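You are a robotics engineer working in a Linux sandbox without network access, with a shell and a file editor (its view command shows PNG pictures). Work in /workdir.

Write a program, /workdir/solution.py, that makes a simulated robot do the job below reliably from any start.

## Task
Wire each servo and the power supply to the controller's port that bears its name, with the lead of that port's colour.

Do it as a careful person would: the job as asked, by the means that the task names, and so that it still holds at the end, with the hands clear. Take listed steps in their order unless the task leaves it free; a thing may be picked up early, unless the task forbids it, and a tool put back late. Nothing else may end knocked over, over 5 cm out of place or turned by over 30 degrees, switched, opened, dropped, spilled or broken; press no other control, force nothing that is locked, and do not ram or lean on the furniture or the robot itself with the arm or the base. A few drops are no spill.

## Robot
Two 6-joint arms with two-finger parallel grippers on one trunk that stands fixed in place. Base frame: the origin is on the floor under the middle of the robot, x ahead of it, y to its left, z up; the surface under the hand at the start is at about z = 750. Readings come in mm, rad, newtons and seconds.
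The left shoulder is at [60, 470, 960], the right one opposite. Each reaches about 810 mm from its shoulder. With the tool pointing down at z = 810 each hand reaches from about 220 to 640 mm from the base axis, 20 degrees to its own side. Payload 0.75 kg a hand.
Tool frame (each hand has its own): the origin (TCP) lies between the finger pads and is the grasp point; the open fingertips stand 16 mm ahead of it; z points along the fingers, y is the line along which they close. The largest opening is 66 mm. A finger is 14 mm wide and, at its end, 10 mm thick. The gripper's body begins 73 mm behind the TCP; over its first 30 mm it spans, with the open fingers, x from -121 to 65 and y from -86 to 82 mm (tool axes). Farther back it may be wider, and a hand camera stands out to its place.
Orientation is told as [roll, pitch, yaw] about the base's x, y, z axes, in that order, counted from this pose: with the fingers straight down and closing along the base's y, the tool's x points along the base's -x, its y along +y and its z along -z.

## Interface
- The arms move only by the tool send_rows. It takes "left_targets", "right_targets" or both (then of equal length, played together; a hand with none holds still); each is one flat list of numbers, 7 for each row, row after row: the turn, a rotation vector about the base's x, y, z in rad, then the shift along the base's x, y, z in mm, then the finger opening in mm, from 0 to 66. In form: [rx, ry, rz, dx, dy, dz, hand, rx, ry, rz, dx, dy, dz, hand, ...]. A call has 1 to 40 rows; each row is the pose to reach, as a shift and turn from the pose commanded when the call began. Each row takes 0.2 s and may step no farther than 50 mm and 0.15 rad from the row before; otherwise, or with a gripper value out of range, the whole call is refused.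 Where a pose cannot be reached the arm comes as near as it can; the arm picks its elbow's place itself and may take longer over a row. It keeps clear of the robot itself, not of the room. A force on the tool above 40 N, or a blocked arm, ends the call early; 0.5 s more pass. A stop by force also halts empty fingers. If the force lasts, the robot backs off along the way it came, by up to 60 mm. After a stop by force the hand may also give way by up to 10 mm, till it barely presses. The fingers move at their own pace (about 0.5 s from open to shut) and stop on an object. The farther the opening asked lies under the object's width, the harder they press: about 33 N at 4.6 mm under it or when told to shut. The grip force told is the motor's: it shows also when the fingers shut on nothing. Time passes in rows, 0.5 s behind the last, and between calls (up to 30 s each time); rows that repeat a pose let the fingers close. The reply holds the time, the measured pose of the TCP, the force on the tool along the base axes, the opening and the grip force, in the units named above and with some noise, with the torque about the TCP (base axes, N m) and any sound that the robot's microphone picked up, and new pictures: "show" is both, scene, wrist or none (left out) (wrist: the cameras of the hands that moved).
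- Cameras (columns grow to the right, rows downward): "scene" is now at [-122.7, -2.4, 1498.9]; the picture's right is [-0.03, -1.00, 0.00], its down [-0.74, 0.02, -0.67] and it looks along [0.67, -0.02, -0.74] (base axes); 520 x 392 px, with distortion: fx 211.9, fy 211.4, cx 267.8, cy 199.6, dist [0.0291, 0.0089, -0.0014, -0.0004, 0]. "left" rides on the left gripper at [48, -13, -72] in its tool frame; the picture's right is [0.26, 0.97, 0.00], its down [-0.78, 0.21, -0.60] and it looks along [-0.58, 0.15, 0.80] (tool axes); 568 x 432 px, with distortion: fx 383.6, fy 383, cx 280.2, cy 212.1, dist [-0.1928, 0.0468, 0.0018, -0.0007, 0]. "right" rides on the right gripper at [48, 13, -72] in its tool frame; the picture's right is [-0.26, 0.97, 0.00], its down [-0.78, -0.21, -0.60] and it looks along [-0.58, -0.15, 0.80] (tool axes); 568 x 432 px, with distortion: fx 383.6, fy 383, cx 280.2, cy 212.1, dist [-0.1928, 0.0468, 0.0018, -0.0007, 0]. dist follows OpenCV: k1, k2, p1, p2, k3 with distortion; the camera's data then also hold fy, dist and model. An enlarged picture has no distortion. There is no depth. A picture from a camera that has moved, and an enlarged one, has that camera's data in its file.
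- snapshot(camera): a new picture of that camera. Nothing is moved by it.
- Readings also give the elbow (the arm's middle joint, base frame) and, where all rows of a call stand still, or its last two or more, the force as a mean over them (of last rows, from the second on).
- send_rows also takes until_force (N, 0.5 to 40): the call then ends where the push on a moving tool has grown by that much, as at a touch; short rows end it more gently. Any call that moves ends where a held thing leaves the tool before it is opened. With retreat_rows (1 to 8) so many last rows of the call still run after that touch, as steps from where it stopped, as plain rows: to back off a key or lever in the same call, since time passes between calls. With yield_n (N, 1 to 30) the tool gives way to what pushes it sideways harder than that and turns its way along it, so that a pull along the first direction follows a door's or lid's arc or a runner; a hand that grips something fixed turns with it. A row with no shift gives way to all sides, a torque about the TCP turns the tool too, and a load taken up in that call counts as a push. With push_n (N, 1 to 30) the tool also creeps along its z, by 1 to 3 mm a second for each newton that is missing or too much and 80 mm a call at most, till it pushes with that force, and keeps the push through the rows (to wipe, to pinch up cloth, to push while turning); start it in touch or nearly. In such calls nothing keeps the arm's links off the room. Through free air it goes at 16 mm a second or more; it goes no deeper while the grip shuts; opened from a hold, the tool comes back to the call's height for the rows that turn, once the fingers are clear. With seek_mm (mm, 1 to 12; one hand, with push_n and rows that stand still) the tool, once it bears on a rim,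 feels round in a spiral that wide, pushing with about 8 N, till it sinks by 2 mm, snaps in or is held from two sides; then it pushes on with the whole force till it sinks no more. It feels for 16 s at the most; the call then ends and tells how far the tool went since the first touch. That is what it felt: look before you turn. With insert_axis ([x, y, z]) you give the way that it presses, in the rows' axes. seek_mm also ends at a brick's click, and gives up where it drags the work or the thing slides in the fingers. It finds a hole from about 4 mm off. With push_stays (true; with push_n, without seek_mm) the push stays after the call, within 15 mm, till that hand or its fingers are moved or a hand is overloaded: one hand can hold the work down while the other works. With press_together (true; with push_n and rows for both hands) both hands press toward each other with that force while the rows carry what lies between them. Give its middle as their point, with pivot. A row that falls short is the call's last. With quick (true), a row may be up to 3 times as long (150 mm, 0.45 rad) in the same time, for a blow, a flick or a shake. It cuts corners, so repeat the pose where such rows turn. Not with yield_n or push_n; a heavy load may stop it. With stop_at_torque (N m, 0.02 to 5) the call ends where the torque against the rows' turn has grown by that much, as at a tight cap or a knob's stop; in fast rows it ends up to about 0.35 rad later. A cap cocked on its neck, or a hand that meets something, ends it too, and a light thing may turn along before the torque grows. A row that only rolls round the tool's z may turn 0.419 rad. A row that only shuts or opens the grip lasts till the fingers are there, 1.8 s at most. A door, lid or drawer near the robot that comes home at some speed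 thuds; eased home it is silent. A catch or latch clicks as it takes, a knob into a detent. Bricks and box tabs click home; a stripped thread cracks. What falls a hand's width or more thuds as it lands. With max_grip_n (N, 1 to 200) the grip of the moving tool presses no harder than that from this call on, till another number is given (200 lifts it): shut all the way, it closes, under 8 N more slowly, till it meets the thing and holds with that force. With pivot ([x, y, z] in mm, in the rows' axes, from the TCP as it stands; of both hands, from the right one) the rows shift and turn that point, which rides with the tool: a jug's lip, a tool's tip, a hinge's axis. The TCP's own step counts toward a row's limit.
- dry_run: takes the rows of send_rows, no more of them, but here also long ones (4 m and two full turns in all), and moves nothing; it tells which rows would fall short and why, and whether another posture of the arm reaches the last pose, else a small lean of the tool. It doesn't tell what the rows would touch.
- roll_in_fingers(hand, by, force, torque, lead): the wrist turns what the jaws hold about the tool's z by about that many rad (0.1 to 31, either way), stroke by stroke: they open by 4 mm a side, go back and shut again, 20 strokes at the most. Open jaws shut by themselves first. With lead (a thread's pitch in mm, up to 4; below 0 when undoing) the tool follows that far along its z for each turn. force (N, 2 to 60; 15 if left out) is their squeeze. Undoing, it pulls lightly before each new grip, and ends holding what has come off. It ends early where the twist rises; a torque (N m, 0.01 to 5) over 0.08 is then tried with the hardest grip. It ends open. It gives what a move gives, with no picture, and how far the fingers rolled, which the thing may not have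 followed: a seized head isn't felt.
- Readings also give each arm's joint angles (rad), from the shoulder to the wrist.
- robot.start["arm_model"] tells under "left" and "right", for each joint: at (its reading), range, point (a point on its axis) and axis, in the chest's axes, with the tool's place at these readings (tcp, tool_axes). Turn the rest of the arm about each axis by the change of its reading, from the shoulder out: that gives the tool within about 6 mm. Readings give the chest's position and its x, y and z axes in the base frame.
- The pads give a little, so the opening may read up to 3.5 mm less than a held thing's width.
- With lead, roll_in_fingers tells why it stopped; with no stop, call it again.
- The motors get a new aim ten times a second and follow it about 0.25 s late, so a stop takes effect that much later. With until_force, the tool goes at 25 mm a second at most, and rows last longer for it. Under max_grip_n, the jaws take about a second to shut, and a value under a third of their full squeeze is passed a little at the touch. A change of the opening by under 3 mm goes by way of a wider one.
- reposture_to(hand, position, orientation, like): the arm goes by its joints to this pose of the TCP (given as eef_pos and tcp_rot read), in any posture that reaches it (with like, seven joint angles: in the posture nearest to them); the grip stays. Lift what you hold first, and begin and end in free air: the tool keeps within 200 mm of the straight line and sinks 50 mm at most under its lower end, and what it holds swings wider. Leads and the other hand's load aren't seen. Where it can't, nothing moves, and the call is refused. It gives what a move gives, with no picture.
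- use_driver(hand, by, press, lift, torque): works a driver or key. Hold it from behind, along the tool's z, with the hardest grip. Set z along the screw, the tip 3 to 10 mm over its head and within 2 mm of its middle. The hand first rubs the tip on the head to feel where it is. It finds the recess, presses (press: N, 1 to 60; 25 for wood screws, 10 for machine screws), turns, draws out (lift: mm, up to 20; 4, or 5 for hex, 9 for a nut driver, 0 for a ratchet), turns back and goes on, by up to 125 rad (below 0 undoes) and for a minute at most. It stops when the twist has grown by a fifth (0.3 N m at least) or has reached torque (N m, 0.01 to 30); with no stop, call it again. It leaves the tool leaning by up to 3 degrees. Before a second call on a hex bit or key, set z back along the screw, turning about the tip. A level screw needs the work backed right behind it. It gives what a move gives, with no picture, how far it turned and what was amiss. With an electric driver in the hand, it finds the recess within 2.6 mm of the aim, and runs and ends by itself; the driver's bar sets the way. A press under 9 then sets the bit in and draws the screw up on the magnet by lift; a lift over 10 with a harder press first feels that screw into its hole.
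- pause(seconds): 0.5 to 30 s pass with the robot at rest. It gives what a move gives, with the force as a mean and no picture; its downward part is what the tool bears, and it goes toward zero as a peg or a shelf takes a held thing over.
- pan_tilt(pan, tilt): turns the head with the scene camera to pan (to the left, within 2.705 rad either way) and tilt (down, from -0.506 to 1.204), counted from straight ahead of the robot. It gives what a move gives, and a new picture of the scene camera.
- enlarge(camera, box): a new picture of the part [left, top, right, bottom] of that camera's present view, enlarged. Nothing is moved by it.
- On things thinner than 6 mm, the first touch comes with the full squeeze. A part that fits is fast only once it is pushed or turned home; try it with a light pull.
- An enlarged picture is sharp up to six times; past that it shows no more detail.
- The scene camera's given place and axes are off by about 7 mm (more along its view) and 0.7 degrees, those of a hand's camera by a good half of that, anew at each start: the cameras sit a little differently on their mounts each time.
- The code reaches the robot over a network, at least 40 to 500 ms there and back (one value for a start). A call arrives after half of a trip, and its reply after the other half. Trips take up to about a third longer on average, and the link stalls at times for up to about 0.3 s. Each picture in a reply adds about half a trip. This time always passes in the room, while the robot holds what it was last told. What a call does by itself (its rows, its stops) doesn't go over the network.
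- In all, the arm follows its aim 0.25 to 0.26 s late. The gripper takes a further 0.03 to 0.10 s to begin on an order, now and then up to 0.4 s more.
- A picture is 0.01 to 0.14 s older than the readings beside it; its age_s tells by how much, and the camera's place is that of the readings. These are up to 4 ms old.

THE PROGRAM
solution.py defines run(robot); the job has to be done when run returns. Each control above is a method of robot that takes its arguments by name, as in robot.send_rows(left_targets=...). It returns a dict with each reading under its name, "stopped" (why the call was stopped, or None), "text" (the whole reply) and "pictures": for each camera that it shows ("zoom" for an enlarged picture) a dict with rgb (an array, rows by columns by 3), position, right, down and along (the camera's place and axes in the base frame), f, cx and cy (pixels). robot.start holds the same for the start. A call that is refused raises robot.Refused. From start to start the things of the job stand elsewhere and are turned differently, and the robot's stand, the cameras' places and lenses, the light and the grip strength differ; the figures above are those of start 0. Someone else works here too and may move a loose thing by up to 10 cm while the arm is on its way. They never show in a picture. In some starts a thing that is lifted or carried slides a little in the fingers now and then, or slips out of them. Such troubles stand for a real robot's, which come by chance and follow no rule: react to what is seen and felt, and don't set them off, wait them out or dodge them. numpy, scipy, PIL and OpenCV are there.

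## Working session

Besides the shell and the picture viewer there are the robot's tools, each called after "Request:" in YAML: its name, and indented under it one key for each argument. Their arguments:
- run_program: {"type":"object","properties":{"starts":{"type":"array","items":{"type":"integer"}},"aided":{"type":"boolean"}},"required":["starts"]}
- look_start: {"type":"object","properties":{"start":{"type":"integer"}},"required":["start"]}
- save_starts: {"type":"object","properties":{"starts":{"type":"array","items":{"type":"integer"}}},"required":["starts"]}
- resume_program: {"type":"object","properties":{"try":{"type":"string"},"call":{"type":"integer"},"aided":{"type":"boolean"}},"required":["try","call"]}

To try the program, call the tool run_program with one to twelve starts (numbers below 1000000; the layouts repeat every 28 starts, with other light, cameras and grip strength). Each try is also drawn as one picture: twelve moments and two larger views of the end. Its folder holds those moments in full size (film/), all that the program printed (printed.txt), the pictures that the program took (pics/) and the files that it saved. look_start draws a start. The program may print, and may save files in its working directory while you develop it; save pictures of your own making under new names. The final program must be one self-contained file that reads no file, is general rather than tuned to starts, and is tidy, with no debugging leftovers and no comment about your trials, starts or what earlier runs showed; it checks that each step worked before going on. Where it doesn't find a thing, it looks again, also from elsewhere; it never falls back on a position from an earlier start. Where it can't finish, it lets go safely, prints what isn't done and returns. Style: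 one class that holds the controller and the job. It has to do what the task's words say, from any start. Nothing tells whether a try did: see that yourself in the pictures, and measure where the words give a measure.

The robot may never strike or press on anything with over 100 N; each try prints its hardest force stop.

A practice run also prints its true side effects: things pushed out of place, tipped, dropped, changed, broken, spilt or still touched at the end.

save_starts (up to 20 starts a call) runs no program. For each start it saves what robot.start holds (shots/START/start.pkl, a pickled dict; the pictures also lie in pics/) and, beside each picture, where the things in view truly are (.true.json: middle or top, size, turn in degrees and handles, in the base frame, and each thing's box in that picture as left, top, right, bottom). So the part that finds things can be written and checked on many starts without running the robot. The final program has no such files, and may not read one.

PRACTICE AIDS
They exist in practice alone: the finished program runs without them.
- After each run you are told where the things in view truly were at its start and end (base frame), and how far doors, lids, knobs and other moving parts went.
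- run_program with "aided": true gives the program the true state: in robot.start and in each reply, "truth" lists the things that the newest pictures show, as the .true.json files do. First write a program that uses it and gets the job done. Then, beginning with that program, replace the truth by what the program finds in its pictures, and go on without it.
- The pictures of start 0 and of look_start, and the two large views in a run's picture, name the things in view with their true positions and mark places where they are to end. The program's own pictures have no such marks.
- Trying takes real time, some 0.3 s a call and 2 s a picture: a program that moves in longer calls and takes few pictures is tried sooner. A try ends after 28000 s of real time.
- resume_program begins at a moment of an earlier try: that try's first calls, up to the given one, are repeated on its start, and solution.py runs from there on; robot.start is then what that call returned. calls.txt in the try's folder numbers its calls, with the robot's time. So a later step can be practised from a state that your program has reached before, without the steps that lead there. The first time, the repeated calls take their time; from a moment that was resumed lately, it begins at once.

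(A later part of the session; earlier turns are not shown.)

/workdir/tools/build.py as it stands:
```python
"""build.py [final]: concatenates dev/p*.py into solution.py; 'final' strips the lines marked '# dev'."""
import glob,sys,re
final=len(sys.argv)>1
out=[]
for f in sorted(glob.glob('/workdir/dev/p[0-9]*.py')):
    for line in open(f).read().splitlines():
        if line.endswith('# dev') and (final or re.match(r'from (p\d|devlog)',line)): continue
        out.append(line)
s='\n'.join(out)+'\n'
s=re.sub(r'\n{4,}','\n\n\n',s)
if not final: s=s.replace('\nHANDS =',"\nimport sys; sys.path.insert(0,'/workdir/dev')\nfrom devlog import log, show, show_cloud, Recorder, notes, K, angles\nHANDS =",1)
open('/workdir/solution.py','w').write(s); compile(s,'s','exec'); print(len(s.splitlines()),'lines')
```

View /workdir/view/m.png

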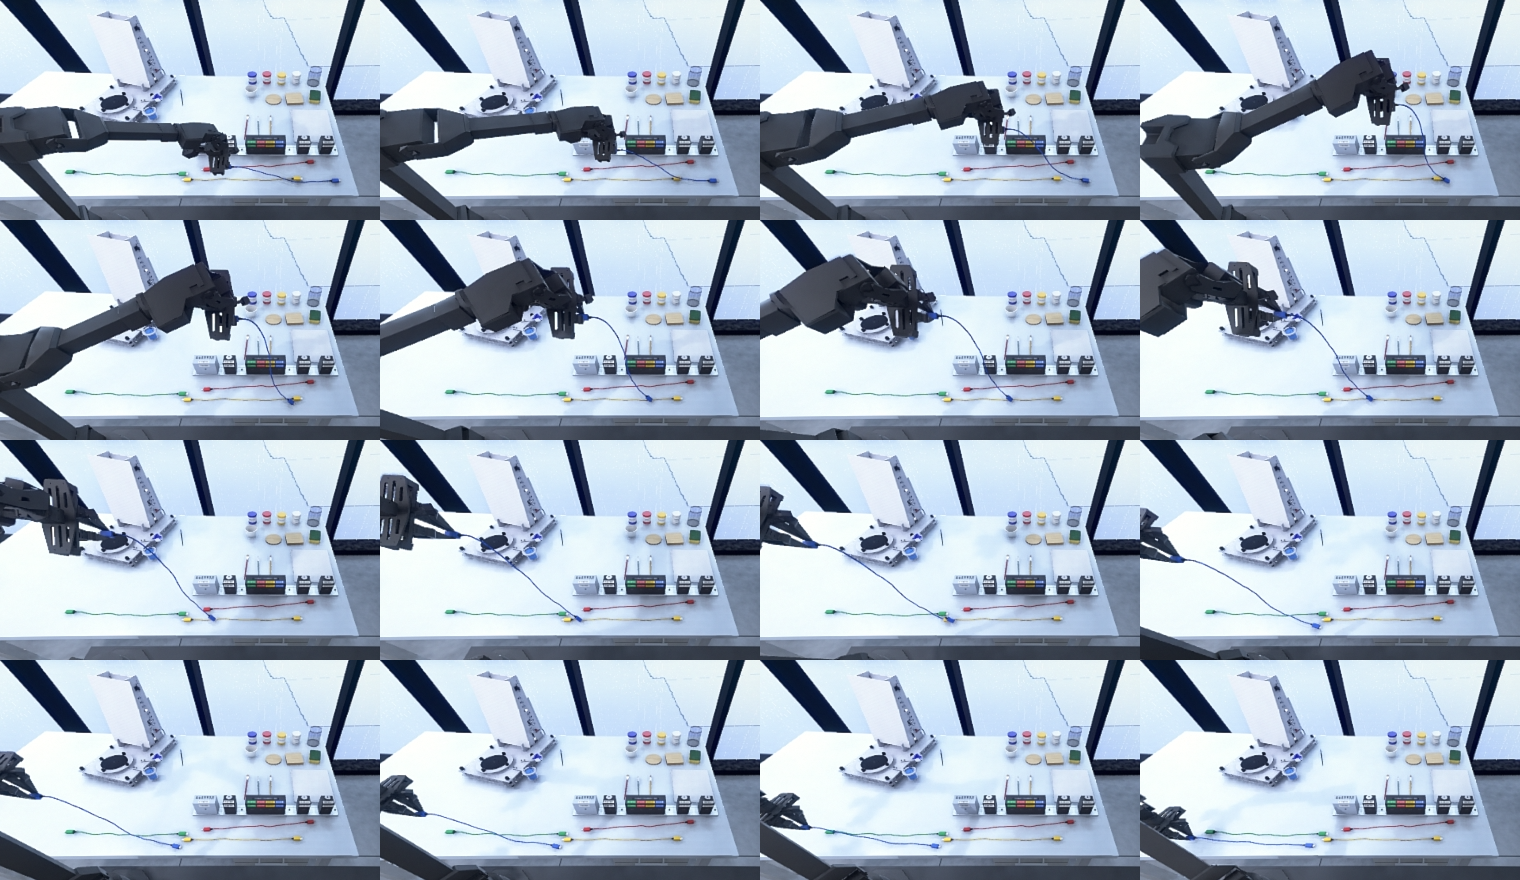

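```bash
cd /workdir/runs; grep -B3 -H "slipped out" 0[12][0-9]*/out.txt 03*/out.txt | grep -E "NOTE|slipped|route" | sed 's/.out.txt//' | cut -c1-175 | tail -40; grep -c "" 032*/out.txt | head -1; grep -h "has moved\|not where it was" 0[23]*/out.txt | wc -l
```

```text
017_start3803-[555]    NOTE: stopped in row 8 (left hand): the held thing left the tool;  [-1.5, 0.5, -0.4]
017_start3803:[555] TROUBLE a plug slipped out of the fingers
018_start4203:[192] TROUBLE a plug slipped out of the fingers
021_start7010-[77]   route [(-159, 237, 109), (-159, 294, 109), (-159, 351, 109), (-159, 408, 109), (-159, 465, 109), (-159, 521, 109), (-159, 578, 109), (-159, 635, 109), (-1
021_start7010-[78]    NOTE: heard: thud | stopped in row 19 (left hand): the held thing left the tool;  [-3.2, 0.3, -1.2]
021_start7010:[78] TROUBLE a plug slipped out of the fingers
029_start7309-[243]   route [(-142, 88, 87), (-109, 71, 87), (-73, 56, 87)] [0.  0.1 0.1 0.2 0.2]
029_start7309-[244]    NOTE: stopped in row 9 (left hand): the held thing left the tool;  [-3.7, 6.5, 0.7]
029_start7309:[244] TROUBLE a plug slipped out of the fingers
029_start7309-[490]   route [(-151, 311, 88), (-111, 287, 88), (-69, 264, 88)] [0.  0.1 0.1 0.3 0.2]
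029_start7309:[491] TROUBLE a plug slipped out of the fingers
032_start7364/out.txt:483
3
```

```bash
cd /workdir; python3 tools/build.py final; awk 'length>120{print FILENAME": "FNR}' solution.py; grep -nE "log\(|show\(|# dev|Recorder|open\(" solution.py; python3 - <<'E'
import ast,re,collections
src=open('/workdir/solution.py').read(); t=ast.parse(src)
defs=set()
for n in ast.walk(t):
    if isinstance(n,ast.FunctionDef): defs.add(n.name)
for n in t.body:
    if isinstance(n,ast.Assign):
        for x in ast.walk(n.targets[0]):
            if isinstance(x,ast.Name): defs.add(x.id)
    if isinstance(n,(ast.Import,ast.ImportFrom)): defs|={a.asname or a.name for a in n.names}
print([d for d in defs if len(re.findall(r'\b'+d+r'\b',src))<2])
for f in ast.walk(t):
    if isinstance(f,ast.FunctionDef):
        st={x.id for x in ast.walk(f) if isinstance(x,ast.Name) and isinstance(x.ctx,ast.Store)}|{a.arg for a in f.args.args}; ld={x.id for x in ast.walk(f) if isinstance(x,ast.Name) and isinstance(x.ctx,ast.Load)}
        if st-ld-{'_','self'}: print(f.name,st-ld)
E
cp solution.py final_v6.py
```

```text
1641 lines
['__init__']
```

Request:
run_program:
  starts: [7393,7396,7397,7398,7399,7401,7402,7405,7406,7408,7409,7410]

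```text
start 7393: the program ran to its end; ended at 1265 s after 637 calls; force stops 0; side effects: none; picture: runs/034_start7393/film.png
truly, at the start (base frame, mm): green lead middle [431.0, 21.0, 754.0]; green plug middle [427.0, 251.0, 756.0], turned 14.0 degrees; green plug middle [430.0, -211.0, 756.0], turned -174.0 degrees; red lead middle [474.0, 151.0, 753.0]; red plug middle [474.0, 386.0, 756.0], turned 0.0 degrees; red plug middle [475.0, -84.0, 756.0], turned -180.0 degrees; yellow lead middle [404.0, 134.0, 753.0]; yellow plug middle [399.0, 368.0, 756.0], turned 1.0 degrees; yellow plug middle [407.0, -100.0, 756.0], turned -179.0 degrees; blue lead middle [433.0, 24.0, 753.0]; blue plug middle [351.0, 241.0, 756.0], turned 21.0 degrees; blue plug middle [485.0, -203.0, 756.0], turned -166.0 degrees
truly, at the end (base frame, mm): green lead middle [399.0, 2.0, 771.0]; green plug middle [508.0, 123.0, 796.0], turned -90.0 degrees; green plug middle [508.0, -115.0, 796.0], turned -90.0 degrees; red lead middle [402.0, 206.0, 772.0]; red plug middle [509.0, 335.0, 797.0], turned -90.0 degrees; red plug middle [508.0, 81.0, 796.0], turned -90.0 degrees; yellow lead middle [403.0, -92.0, 772.0]; yellow plug middle [508.0, 39.0, 796.0], turned -90.0 degrees; yellow plug middle [508.0, -220.0, 796.0], turned -90.0 degrees; blue lead middle [399.0, 109.0, 771.0]; blue plug middle [508.0, 225.0, 797.0], turned -90.0 degrees; blue plug middle [508.0, -3.0, 796.0], turned -90.0 degrees
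truly, parts that move: top drawer cabinet drawer slides from 0 (shut) to 455 (open) mm: 0 at the start, 0 to 0 on the way, 0 at the end; black turntable turns from 0 (shut) to 360 (open) degrees: -0 at the start, -0 to -0 on the way, -0 at the end
the green plug sits badly in the fingers; looking again
All leads are plugged in.

start 7396: the program ran to its end; ended at 1247 s after 670 calls; force stops 0; side effects: none; picture: runs/034_start7396/film.png
truly, at the start (base frame, mm): green lead middle [354.0, -80.0, 753.0]; green plug middle [336.0, 154.0, 756.0], turned 5.0 degrees; green plug middle [373.0, -314.0, 756.0], turned -175.0 degrees; red lead middle [372.0, 36.0, 753.0]; red plug middle [360.0, 270.0, 756.0], turned 3.0 degrees; red plug middle [383.0, -199.0, 756.0], turned -177.0 degrees; yellow lead middle [304.0, 80.0, 753.0]; yellow plug middle [298.0, 314.0, 756.0], turned 2.0 degrees; yellow plug middle [311.0, -155.0, 756.0], turned -178.0 degrees; blue lead middle [274.0, -132.0, 753.0]; blue plug middle [283.0, 102.0, 756.0], turned -2.0 degrees; blue plug middle [265.0, -367.0, 756.0], turned 178.0 degrees; liner brush middle [615.0, 0.0, 753.0], turned 3.0 degrees; flat brush middle [620.0, 65.0, 754.0], turned -2.0 degrees; fat round brush middle [620.0, -65.0, 754.0], turned -1.0 degrees; small canvas panel middle [633.0, -288.0, 755.0], turned -92.0 degrees
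truly, at the end (base frame, mm): green lead middle [300.0, -93.0, 770.0]; green plug middle [408.0, 23.0, 796.0], turned -90.0 degrees; green plug middle [408.0, -215.0, 796.0], turned -90.0 degrees; red lead middle [302.0, 106.0, 772.0]; red plug middle [409.0, 235.0, 796.0], turned -90.0 degrees; red plug middle [409.0, -19.0, 796.0], turned -90.0 degrees; yellow lead middle [303.0, -188.0, 771.0]; yellow plug middle [408.0, -61.0, 796.0], turned -90.0 degrees; yellow plug middle [408.0, -320.0, 796.0], turned -90.0 degrees; blue lead middle [299.0, 11.0, 771.0]; blue plug middle [408.0, 125.0, 797.0], turned -90.0 degrees; blue plug middle [408.0, -103.0, 796.0], turned -90.0 degrees
truly, parts that move: black turntable turns from 0 (shut) to 360 (open) degrees: -0 at the start, -0 to -0 on the way, -0 at the end
All leads are plugged in.

start 7397: the program ran to its end; ended at 1125 s after 633 calls; force stops 0; side effects: none; picture: runs/034_start7397/film.png
truly, at the start (base frame, mm): green lead middle [416.0, -125.0, 753.0]; green plug middle [396.0, 108.0, 756.0], turned 5.0 degrees; green plug middle [436.0, -359.0, 756.0], turned -175.0 degrees; red lead middle [443.0, 18.0, 753.0]; red plug middle [441.0, 253.0, 756.0], turned 0.0 degrees; red plug middle [444.0, -217.0, 756.0], turned -180.0 degrees; yellow lead middle [343.0, 31.0, 753.0]; yellow plug middle [326.0, 265.0, 756.0], turned 4.0 degrees; yellow plug middle [360.0, -203.0, 756.0], turned -176.0 degrees; blue lead middle [299.0, -140.0, 753.0]; blue plug middle [301.0, 94.0, 756.0], turned -1.0 degrees; blue plug middle [296.0, -375.0, 756.0], turned 179.0 degrees; flat brush middle [670.0, 65.0, 754.0], turned -2.0 degrees; liner brush middle [665.0, 0.0, 753.0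], turned 3.0 degrees
truly, at the end (base frame, mm): green lead middle [350.0, -95.0, 771.0]; green plug middle [458.0, 23.0, 796.0], turned -90.0 degrees; green plug middle [457.0, -214.0, 796.0], turned -91.0 degrees; red lead middle [352.0, 106.0, 772.0]; red plug middle [459.0, 235.0, 797.0], turned -90.0 degrees; red plug middle [459.0, -19.0, 796.0], turned -90.0 degrees; yellow lead middle [353.0, -193.0, 772.0]; yellow plug middle [458.0, -61.0, 796.0], turned -90.0 degrees; yellow plug middle [458.0, -320.0, 796.0], turned -90.0 degrees; blue lead middle [349.0, 12.0, 770.0]; blue plug middle [458.0, 125.0, 796.0], turned -90.0 degrees; blue plug middle [458.0, -103.0, 796.0], turned -90.0 degrees
truly, parts that move: top drawer cabinet drawer slides from 0 (shut) to 455 (open) mm: 0 at the start, 0 to 0 on the way, 0 at the end; black turntable turns from 0 (shut) to 360 (open) degrees: -0 at the start, -0 to -0 on the way, -0 at the end
All leads are plugged in.

start 7398: the program ran to its end; ended at 1213 s after 595 calls; force stops 0; side effects: none; picture: runs/034_start7398/film.png
truly, at the start (base frame, mm): green lead middle [387.0, -1.0, 754.0]; green plug middle [409.0, 232.0, 757.0], turned -9.0 degrees; green plug middle [383.0, -235.0, 756.0], turned 179.0 degrees; red lead middle [395.0, 99.0, 754.0]; red plug middle [388.0, 334.0, 756.0], turned 4.0 degrees; red plug middle [413.0, -134.0, 756.0], turned -175.0 degrees; yellow lead middle [336.0, 155.0, 753.0]; yellow plug middle [331.0, 390.0, 756.0], turned 1.0 degrees; yellow plug middle [341.0, -79.0, 756.0], turned -179.0 degrees; blue lead middle [315.0, 1.0, 753.0]; blue plug middle [297.0, 235.0, 756.0], turned 5.0 degrees; blue plug middle [334.0, -232.0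, 756.0], turned -175.0 degrees; small canvas panel middle [683.0, -188.0, 755.0], turned -92.0 degrees; small canvas panel middle [685.0, -185.0, 752.0], turned -88.0 degrees; fat round brush middle [670.0, 35.0, 754.0], turned -1.0 degrees
truly, at the end (base frame, mm): green lead middle [350.0, 2.0, 771.0]; green plug middle [458.0, 123.0, 796.0], turned -90.0 degrees; green plug middle [458.0, -115.0, 796.0], turned -90.0 degrees; red lead middle [352.0, 205.0, 771.0]; red plug middle [459.0, 335.0, 796.0], turned -90.0 degrees; red plug middle [459.0, 81.0, 796.0], turned -90.0 degrees; yellow lead middle [353.0, -93.0, 771.0]; yellow plug middle [458.0, 39.0, 796.0], turned -90.0 degrees; yellow plug middle [458.0, -220.0, 796.0], turned -90.0 degrees; blue lead middle [348.0, 109.0, 771.0]; blue plug middle [458.0, 225.0, 796.0], turned -90.0 degrees; blue plug middle [458.0, -3.0, 796.0], turned -90.0 degrees
truly, parts that move: top drawer cabinet drawer slides from 0 (shut) to 455 (open) mm: 0 at the start, 0 to 0 on the way, 0 at the end; black turntable turns from 0 (shut) to 360 (open) degrees: -0 at the start, -0 to -0 on the way, -0 at the end
a plug slipped out of the fingers; looking again
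All leads are plugged in.

start 7399: the program ran to its end; ended at 1010 s after 588 calls; force stops 0; side effects: none; picture: runs/034_start7399/film.png
truly, at the start (base frame, mm): green lead middle [418.0, 86.0, 753.0]; green plug middle [434.0, 320.0, 756.0], turned -4.0 degrees; green plug middle [401.0, -148.0, 756.0], turned 176.0 degrees; red lead middle [487.0, 207.0, 753.0]; red plug middle [488.0, 442.0, 756.0], turned 0.0 degrees; red plug middle [486.0, -27.0, 756.0], turned 180.0 degrees; yellow lead middle [383.0, 163.0, 754.0]; yellow plug middle [349.0, 395.0, 756.0], turned 8.0 degrees; yellow plug middle [430.0, -67.0, 757.0], turned -165.0 degrees; blue lead middle [351.0, 60.0, 753.0]; blue plug middle [331.0, 292.0, 756.0], turned 11.0 degrees; blue plug middle [350.0, -174.0, 756.0], turned 179.0 degrees
truly, at the end (base frame, mm): green lead middle [400.0, 51.0, 770.0]; green plug middle [508.0, 173.0, 796.0], turned -90.0 degrees; green plug middle [508.0, -65.0, 796.0], turned -90.0 degrees; red lead middle [402.0, 256.0, 773.0]; red plug middle [509.0, 385.0, 797.0], turned -90.0 degrees; red plug middle [509.0, 131.0, 796.0], turned -90.0 degrees; yellow lead middle [402.0, -40.0, 773.0]; yellow plug middle [508.0, 89.0, 797.0], turned -90.0 degrees; yellow plug middle [508.0, -170.0, 796.0], turned -90.0 degrees; blue lead middle [398.0, 158.0, 772.0]; blue plug middle [508.0, 275.0, 797.0], turned -90.0 degrees; blue plug middle [508.0, 47.0, 796.0], turned -90.0 degrees
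truly, parts that move: top drawer cabinet drawer slides from 0 (shut) to 455 (open) mm: 0 at the start, 0 to 0 on the way, 0 at the end; black turntable turns from 0 (shut) to 360 (open) degrees: -0 at the start, -0 to -0 on the way, -0 at the end
All leads are plugged in.

start 7401: the program ran to its end; ended at 1511 s after 754 calls; force stops 0; side effects: none; picture: runs/034_start7401/film.png
truly, at the start (base frame, mm): green lead middle [460.0, 75.0, 753.0]; green plug middle [423.0, 307.0, 756.0], turned 9.0 degrees; green plug middle [492.0, -156.0, 756.0], turned -180.0 degrees; red lead middle [482.0, 168.0, 753.0]; red plug middle [492.0, 403.0, 756.0], turned -3.0 degrees; red plug middle [466.0, -66.0, 757.0], turned 169.0 degrees; yellow lead middle [406.0, 254.0, 753.0]; yellow plug middle [408.0, 488.0, 756.0], turned -1.0 degrees; yellow plug middle [408.0, 19.0, 756.0], turned -180.0 degrees; blue lead middle [381.0, 26.0, 753.0]; blue plug middle [359.0, 259.0, 756.0], turned 5.0 degrees; blue plug middle [403.0, -208.0, 756.0], turned -175.0 degrees
truly, at the end (base frame, mm): green lead middle [400.0, 52.0, 772.0]; green plug middle [508.0, 173.0, 797.0], turned -90.0 degrees; green plug middle [508.0, -65.0, 796.0], turned -90.0 degrees; red lead middle [402.0, 255.0, 772.0]; red plug middle [509.0, 385.0, 797.0], turned -90.0 degrees; red plug middle [509.0, 131.0, 796.0], turned -90.0 degrees; yellow lead middle [403.0, -38.0, 771.0]; yellow plug middle [508.0, 89.0, 796.0], turned -90.0 degrees; yellow plug middle [508.0, -170.0, 796.0], turned -90.0 degrees; blue lead middle [399.0, 160.0, 771.0]; blue plug middle [508.0, 275.0, 797.0], turned -90.0 degrees; blue plug middle [508.0, 47.0, 796.0], turned -90.0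 degrees
truly, parts that move: top drawer cabinet drawer slides from 0 (shut) to 455 (open) mm: 0 at the start, 0 to 0 on the way, 0 at the end; black turntable turns from 0 (shut) to 360 (open) degrees: -0 at the start, -0 to -0 on the way, -0 at the end
the hand did not get where it was sent; looking again
the hand did not get where it was sent; looking again
the hand did not get where it was sent; looking again
the hand did not get where it was sent; looking again
the hand did not get where it was sent; looking again
All leads are plugged in.

start 7402: the program ran to its end; ended at 1474 s after 776 calls; force stops 0; side effects: none; picture: runs/034_start7402/film.png
truly, at the start (base frame, mm): green lead middle [441.0, -33.0, 754.0]; green plug middle [435.0, 185.0, 756.0], turned 25.0 degrees; green plug middle [418.0, -255.0, 756.0], turned -166.0 degrees; red lead middle [475.0, 29.0, 753.0]; red plug middle [480.0, 263.0, 756.0], turned -1.0 degrees; red plug middle [469.0, -206.0, 756.0], turned 179.0 degrees; yellow lead middle [434.0, -48.0, 754.0]; yellow plug middle [400.0, 184.0, 756.0], turned 7.0 degrees; yellow plug middle [463.0, -281.0, 756.0], turned -175.0 degrees; blue lead middle [341.0, 9.0, 753.0]; blue plug middle [341.0, 244.0, 756.0], turned 0.0 degrees; blue plug middle [340.0, -225.0, 756.0], turned 180.0 degrees
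truly, at the end (base frame, mm): green lead middle [401.0, -44.0, 770.0]; green plug middle [508.0, 73.0, 796.0], turned -90.0 degrees; green plug middle [508.0, -165.0, 796.0], turned -90.0 degrees; red lead middle [402.0, 155.0, 771.0]; red plug middle [509.0, 285.0, 796.0], turned -90.0 degrees; red plug middle [509.0, 31.0, 796.0], turned -90.0 degrees; yellow lead middle [402.0, -145.0, 771.0]; yellow plug middle [508.0, -12.0, 796.0], turned -87.0 degrees; yellow plug middle [508.0, -270.0, 796.0], turned -90.0 degrees; blue lead middle [398.0, 58.0, 771.0]; blue plug middle [509.0, 175.0, 796.0], turned -90.0 degrees; blue plug middle [508.0, -53.0, 796.0], turned -90.0 degrees
truly, parts that move: top drawer cabinet drawer slides from 0 (shut) to 455 (open) mm: 0 at the start, 0 to 0 on the way, 0 at the end; black turntable turns from 0 (shut) to 360 (open) degrees: -0 at the start, -0 to -0 on the way, -0 at the end
All leads are plugged in.

start 7405: the program ran to its end; ended at 1291 s after 637 calls; force stops 0; side effects: none; picture: runs/034_start7405/film.png
truly, at the start (base frame, mm): green lead middle [391.0, -92.0, 753.0]; green plug middle [386.0, 142.0, 756.0], turned 1.0 degrees; green plug middle [397.0, -326.0, 756.0], turned -179.0 degrees; red lead middle [418.0, 99.0, 753.0]; red plug middle [428.0, 334.0, 756.0], turned -2.0 degrees; red plug middle [408.0, -135.0, 756.0], turned 178.0 degrees; yellow lead middle [331.0, 56.0, 753.0]; yellow plug middle [317.0, 290.0, 756.0], turned 4.0 degrees; yellow plug middle [343.0, -178.0, 756.0], turned -177.0 degrees; blue lead middle [305.0, -60.0, 753.0]; blue plug middle [314.0, 174.0, 756.0], turned -1.0 degrees; blue plug middle [295.0, -295.0, 756.0], turned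 178.0 degrees; flat brush middle [670.0, 115.0, 754.0], turned -2.0 degrees; liner brush middle [665.0, 50.0, 753.0], turned 3.0 degrees; fat round brush middle [670.0, -15.0, 754.0], turned -1.0 degrees
truly, at the end (base frame, mm): green lead middle [350.0, -46.0, 771.0]; green plug middle [458.0, 73.0, 797.0], turned -90.0 degrees; green plug middle [458.0, -165.0, 796.0], turned -90.0 degrees; red lead middle [352.0, 156.0, 772.0]; red plug middle [459.0, 285.0, 796.0], turned -90.0 degrees; red plug middle [459.0, 31.0, 796.0], turned -90.0 degrees; yellow lead middle [353.0, -141.0, 771.0]; yellow plug middle [458.0, -11.0, 796.0], turned -90.0 degrees; yellow plug middle [458.0, -270.0, 796.0], turned -90.0 degrees; blue lead middle [349.0, 60.0, 771.0]; blue plug middle [458.0, 175.0, 796.0], turned -90.0 degrees; blue plug middle [458.0, -53.0, 796.0], turned -90.0 degrees
truly, parts that move: top drawer cabinet drawer slides from 0 (shut) to 455 (open) mm: 0 at the start, 0 to 0 on the way, 0 at the end; black turntable turns from 0 (shut) to 360 (open) degrees: -0 at the start, -0 to -0 on the way, -0 at the end
All leads are plugged in.

start 7406: the program ran to its end; ended at 1365 s after 635 calls; force stops 0; side effects: none; picture: runs/034_start7406/film.png
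truly, at the start (base frame, mm): green lead middle [361.0, 9.0, 753.0]; green plug middle [344.0, 242.0, 756.0], turned 5.0 degrees; green plug middle [368.0, -226.0, 756.0], turned -179.0 degrees; red lead middle [369.0, 170.0, 754.0]; red plug middle [362.0, 402.0, 756.0], turned 11.0 degrees; red plug middle [331.0, -61.0, 757.0], turned 164.0 degrees; yellow lead middle [341.0, 86.0, 753.0]; yellow plug middle [341.0, 319.0, 756.0], turned -8.0 degrees; yellow plug middle [357.0, -148.0, 756.0], turned -178.0 degrees; blue lead middle [297.0, 161.0, 753.0]; blue plug middle [321.0, 394.0, 756.0], turned -6.0 degrees; blue plug middle [273.0, -72.0, 756.0], turned 174.0 degrees; small canvas panel middle [633.0, -138.0, 755.0], turned -92.0 degrees; small canvas panel middle [635.0, -135.0, 752.0], turned -88.0 degrees; fat round brush middle [620.0, 85.0, 754.0], turned -1.0 degrees; liner brush middle [615.0, 150.0, 753.0], turned 3.0 degrees
truly, at the end (base frame, mm): green lead middle [300.0, 51.0, 770.0]; green plug middle [408.0, 173.0, 796.0], turned -90.0 degrees; green plug middle [408.0, -65.0, 796.0], turned -90.0 degrees; red lead middle [302.0, 255.0, 771.0]; red plug middle [409.0, 385.0, 796.0], turned -90.0 degrees; red plug middle [409.0, 131.0, 796.0], turned -90.0 degrees; yellow lead middle [302.0, -42.0, 772.0]; yellow plug middle [408.0, 89.0, 795.0], turned -90.0 degrees; yellow plug middle [408.0, -170.0, 796.0], turned -90.0 degrees; blue lead middle [298.0, 158.0, 771.0]; blue plug middle [408.0, 275.0, 796.0], turned -90.0 degrees; blue plug middle [408.0, 47.0, 796.0], turned -90.0 degrees
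truly, parts that move: black turntable turns from 0 (shut) to 360 (open) degrees: -0 at the start, -0 to -0 on the way, -0 at the end
the green plug sits badly in the fingers; looking again
All leads are plugged in.

start 7408: the program ran to its end; ended at 1183 s after 684 calls; force stops 0; side effects: none; picture: runs/034_start7408/film.png
truly, at the start (base frame, mm): green lead middle [359.0, 19.0, 753.0]; green plug middle [355.0, 254.0, 756.0], turned 1.0 degrees; green plug middle [363.0, -215.0, 756.0], turned -179.0 degrees; red lead middle [391.0, 203.0, 753.0]; red plug middle [390.0, 438.0, 756.0], turned 0.0 degrees; red plug middle [393.0, -31.0, 756.0], turned -180.0 degrees; yellow lead middle [279.0, 221.0, 753.0]; yellow plug middle [260.0, 455.0, 756.0], turned 5.0 degrees; yellow plug middle [298.0, -13.0, 756.0], turned -175.0 degrees; blue lead middle [260.0, 81.0, 753.0]; blue plug middle [239.0, 314.0, 756.0], turned 5.0 degrees; blue plug middle [280.0, -153.0, 756.0], turned -175.0 degrees
truly, at the end (base frame, mm): green lead middle [299.0, 52.0, 771.0]; green plug middle [408.0, 173.0, 796.0], turned -90.0 degrees; green plug middle [408.0, -65.0, 795.0], turned -90.0 degrees; red lead middle [302.0, 255.0, 771.0]; red plug middle [409.0, 385.0, 796.0], turned -90.0 degrees; red plug middle [409.0, 131.0, 796.0], turned -90.0 degrees; yellow lead middle [303.0, -38.0, 770.0]; yellow plug middle [408.0, 89.0, 796.0], turned -90.0 degrees; yellow plug middle [408.0, -170.0, 796.0], turned -90.0 degrees; blue lead middle [299.0, 160.0, 770.0]; blue plug middle [409.0, 275.0, 796.0], turned -90.0 degrees; blue plug middle [408.0, 47.0, 796.0], turned -90.0 degrees
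truly, parts that move: black turntable turns from 0 (shut) to 360 (open) degrees: -0 at the start, -0 to -0 on the way, -0 at the end
All leads are plugged in.

start 7409: the program ran to its end; ended at 1326 s after 626 calls; force stops 0; side effects: none; picture: runs/034_start7409/film.png
truly, at the start (base frame, mm): green lead middle [380.0, -80.0, 754.0]; green plug middle [347.0, 151.0, 757.0], turned 15.0 degrees; green plug middle [390.0, -314.0, 756.0], turned -178.0 degrees; red lead middle [431.0, -50.0, 753.0]; red plug middle [436.0, 185.0, 756.0], turned -1.0 degrees; red plug middle [426.0, -284.0, 756.0], turned 179.0 degrees; yellow lead middle [384.0, 100.0, 753.0]; yellow plug middle [444.0, 324.0, 756.0], turned -12.0 degrees; yellow plug middle [363.0, -128.0, 756.0], turned -171.0 degrees; blue lead middle [321.0, -147.0, 753.0]; blue plug middle [301.0, 87.0, 756.0], turned 5.0 degrees; blue plug middle [344.0, -381.0, 756.0], turned -175.0 degrees; liner brush middle [665.0, 0.0, 753.0], turned 3.0 degrees; flat brush middle [670.0, 65.0, 754.0], turned -2.0 degrees; fat round brush middle [670.0, -65.0, 754.0], turned -1.0 degrees
truly, at the end (base frame, mm): green lead middle [350.0, -97.0, 770.0]; green plug middle [458.0, 23.0, 796.0], turned -90.0 degrees; green plug middle [458.0, -215.0, 796.0], turned -90.0 degrees; red lead middle [353.0, 107.0, 771.0]; red plug middle [459.0, 235.0, 797.0], turned -90.0 degrees; red plug middle [459.0, -19.0, 796.0], turned -90.0 degrees; yellow lead middle [353.0, -191.0, 771.0]; yellow plug middle [458.0, -61.0, 796.0], turned -90.0 degrees; yellow plug middle [458.0, -320.0, 796.0], turned -90.0 degrees; blue lead middle [349.0, 11.0, 770.0]; blue plug middle [458.0, 125.0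, 797.0], turned -90.0 degrees; blue plug middle [458.0, -103.0, 796.0], turned -90.0 degrees
truly, parts that move: top drawer cabinet drawer slides from 0 (shut) to 455 (open) mm: 0 at the start, 0 to 0 on the way, 0 at the end; black turntable turns from 0 (shut) to 360 (open) degrees: -0 at the start, -0 to -0 on the way, -0 at the end
All leads are plugged in.

start 7410: the program ran to its end; ended at 1216 s after 627 calls; force stops 0; side effects: none; picture: runs/034_start7410/film.png
truly, at the start (base frame, mm): green lead middle [335.0, 17.0, 753.0]; green plug middle [327.0, 251.0, 756.0], turned 2.0 degrees; green plug middle [344.0, -218.0, 756.0], turned -178.0 degrees; red lead middle [379.0, 159.0, 753.0]; red plug middle [367.0, 393.0, 756.0], turned 3.0 degrees; red plug middle [392.0, -76.0, 756.0], turned -177.0 degrees; yellow lead middle [299.0, 197.0, 753.0]; yellow plug middle [324.0, 430.0, 756.0], turned -6.0 degrees; yellow plug middle [275.0, -36.0, 756.0], turned 175.0 degrees; blue lead middle [270.0, 21.0, 753.0]; blue plug middle [274.0, 255.0, 756.0], turned -1.0 degrees; blue plug middle [268.0, -214.0, 756.0], turned 179.0 degrees
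truly, at the end (base frame, mm): green lead middle [299.0, 3.0, 773.0]; green plug middle [408.0, 123.0, 796.0], turned -90.0 degrees; green plug middle [408.0, -115.0, 796.0], turned -90.0 degrees; red lead middle [302.0, 206.0, 772.0]; red plug middle [409.0, 335.0, 797.0], turned -90.0 degrees; red plug middle [409.0, 81.0, 796.0], turned -90.0 degrees; yellow lead middle [302.0, -86.0, 770.0]; yellow plug middle [408.0, 39.0, 796.0], turned -90.0 degrees; yellow plug middle [408.0, -220.0, 796.0], turned -91.0 degrees; blue lead middle [298.0, 112.0, 771.0]; blue plug middle [408.0, 225.0, 796.0], turned -90.0 degrees; blue plug middle [408.0, -2.0, 796.0], turned -93.0 degrees
truly, parts that move: black turntable turns from 0 (shut) to 360 (open) degrees: -0 at the start, -0 to -0 on the way, -0 at the end
All leads are plugged in.
```

```bash
cd /workdir; ls; cmp solution.py final_v6.py && echo same; wc -l solution.py; ls tools; ls -d runs/* 2>/dev/null | tail -5
```

```text
dev
dev_v1
dev_v2
dev_v3
dev_v4
dev_v5
dev_v5b
dev_v6
final_v6.py
pics
runs
shots
solution.py
start0
tools
view
same
1641 solution.py
__pycache__
ba.py
ba2.py
build.py
common.py
dbg.py
edit.py
firsts.py
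geo.py
lay.py
mkset.py
montage.py
moves.py
order28.py
part.py
plan28.py
pushes.py
replay.py
seq.py
sum.py
t1.py
t10.py
t11.py
t12.py
t13.py
t14.py
t15.py
t16.py
t17.py
t18.py
t19.py
t2.py
t20.py
t21.py
t22.py
t23.py
t24.py
t25.py
t26.py
t27.py
t28.py
t29.py
t3.py
t30.py
t31.py
t32.py
t33.py
t34.py
t35.py
t36.py
t37.py
t38.py
t4.py
t5.py
t6.py
t7.py
t8.py
t9.py
runs/034_start7405
runs/034_start7406
runs/034_start7408
runs/034_start7409
runs/034_start7410
```

```bash
cd /workdir; ls runs/034_start7401; ls runs/034_start7401/film; cat runs/034_start7401/printed.txt | head -60
```

```text
calls.txt
film
film.png
pics
printed.txt
solution.py
00_0s.png
01_59s.png
02_101s.png
03_165s.png
04_240s.png
05_369s.png
06_514s.png
07_753s.png
08_884s.png
09_1092s.png
10_1279s.png
11_1511s.png
the hand did not get where it was sent; looking again
the hand did not get where it was sent; looking again
the hand did not get where it was sent; looking again
the hand did not get where it was sent; looking again
the hand did not get where it was sent; looking again
All leads are plugged in.
```

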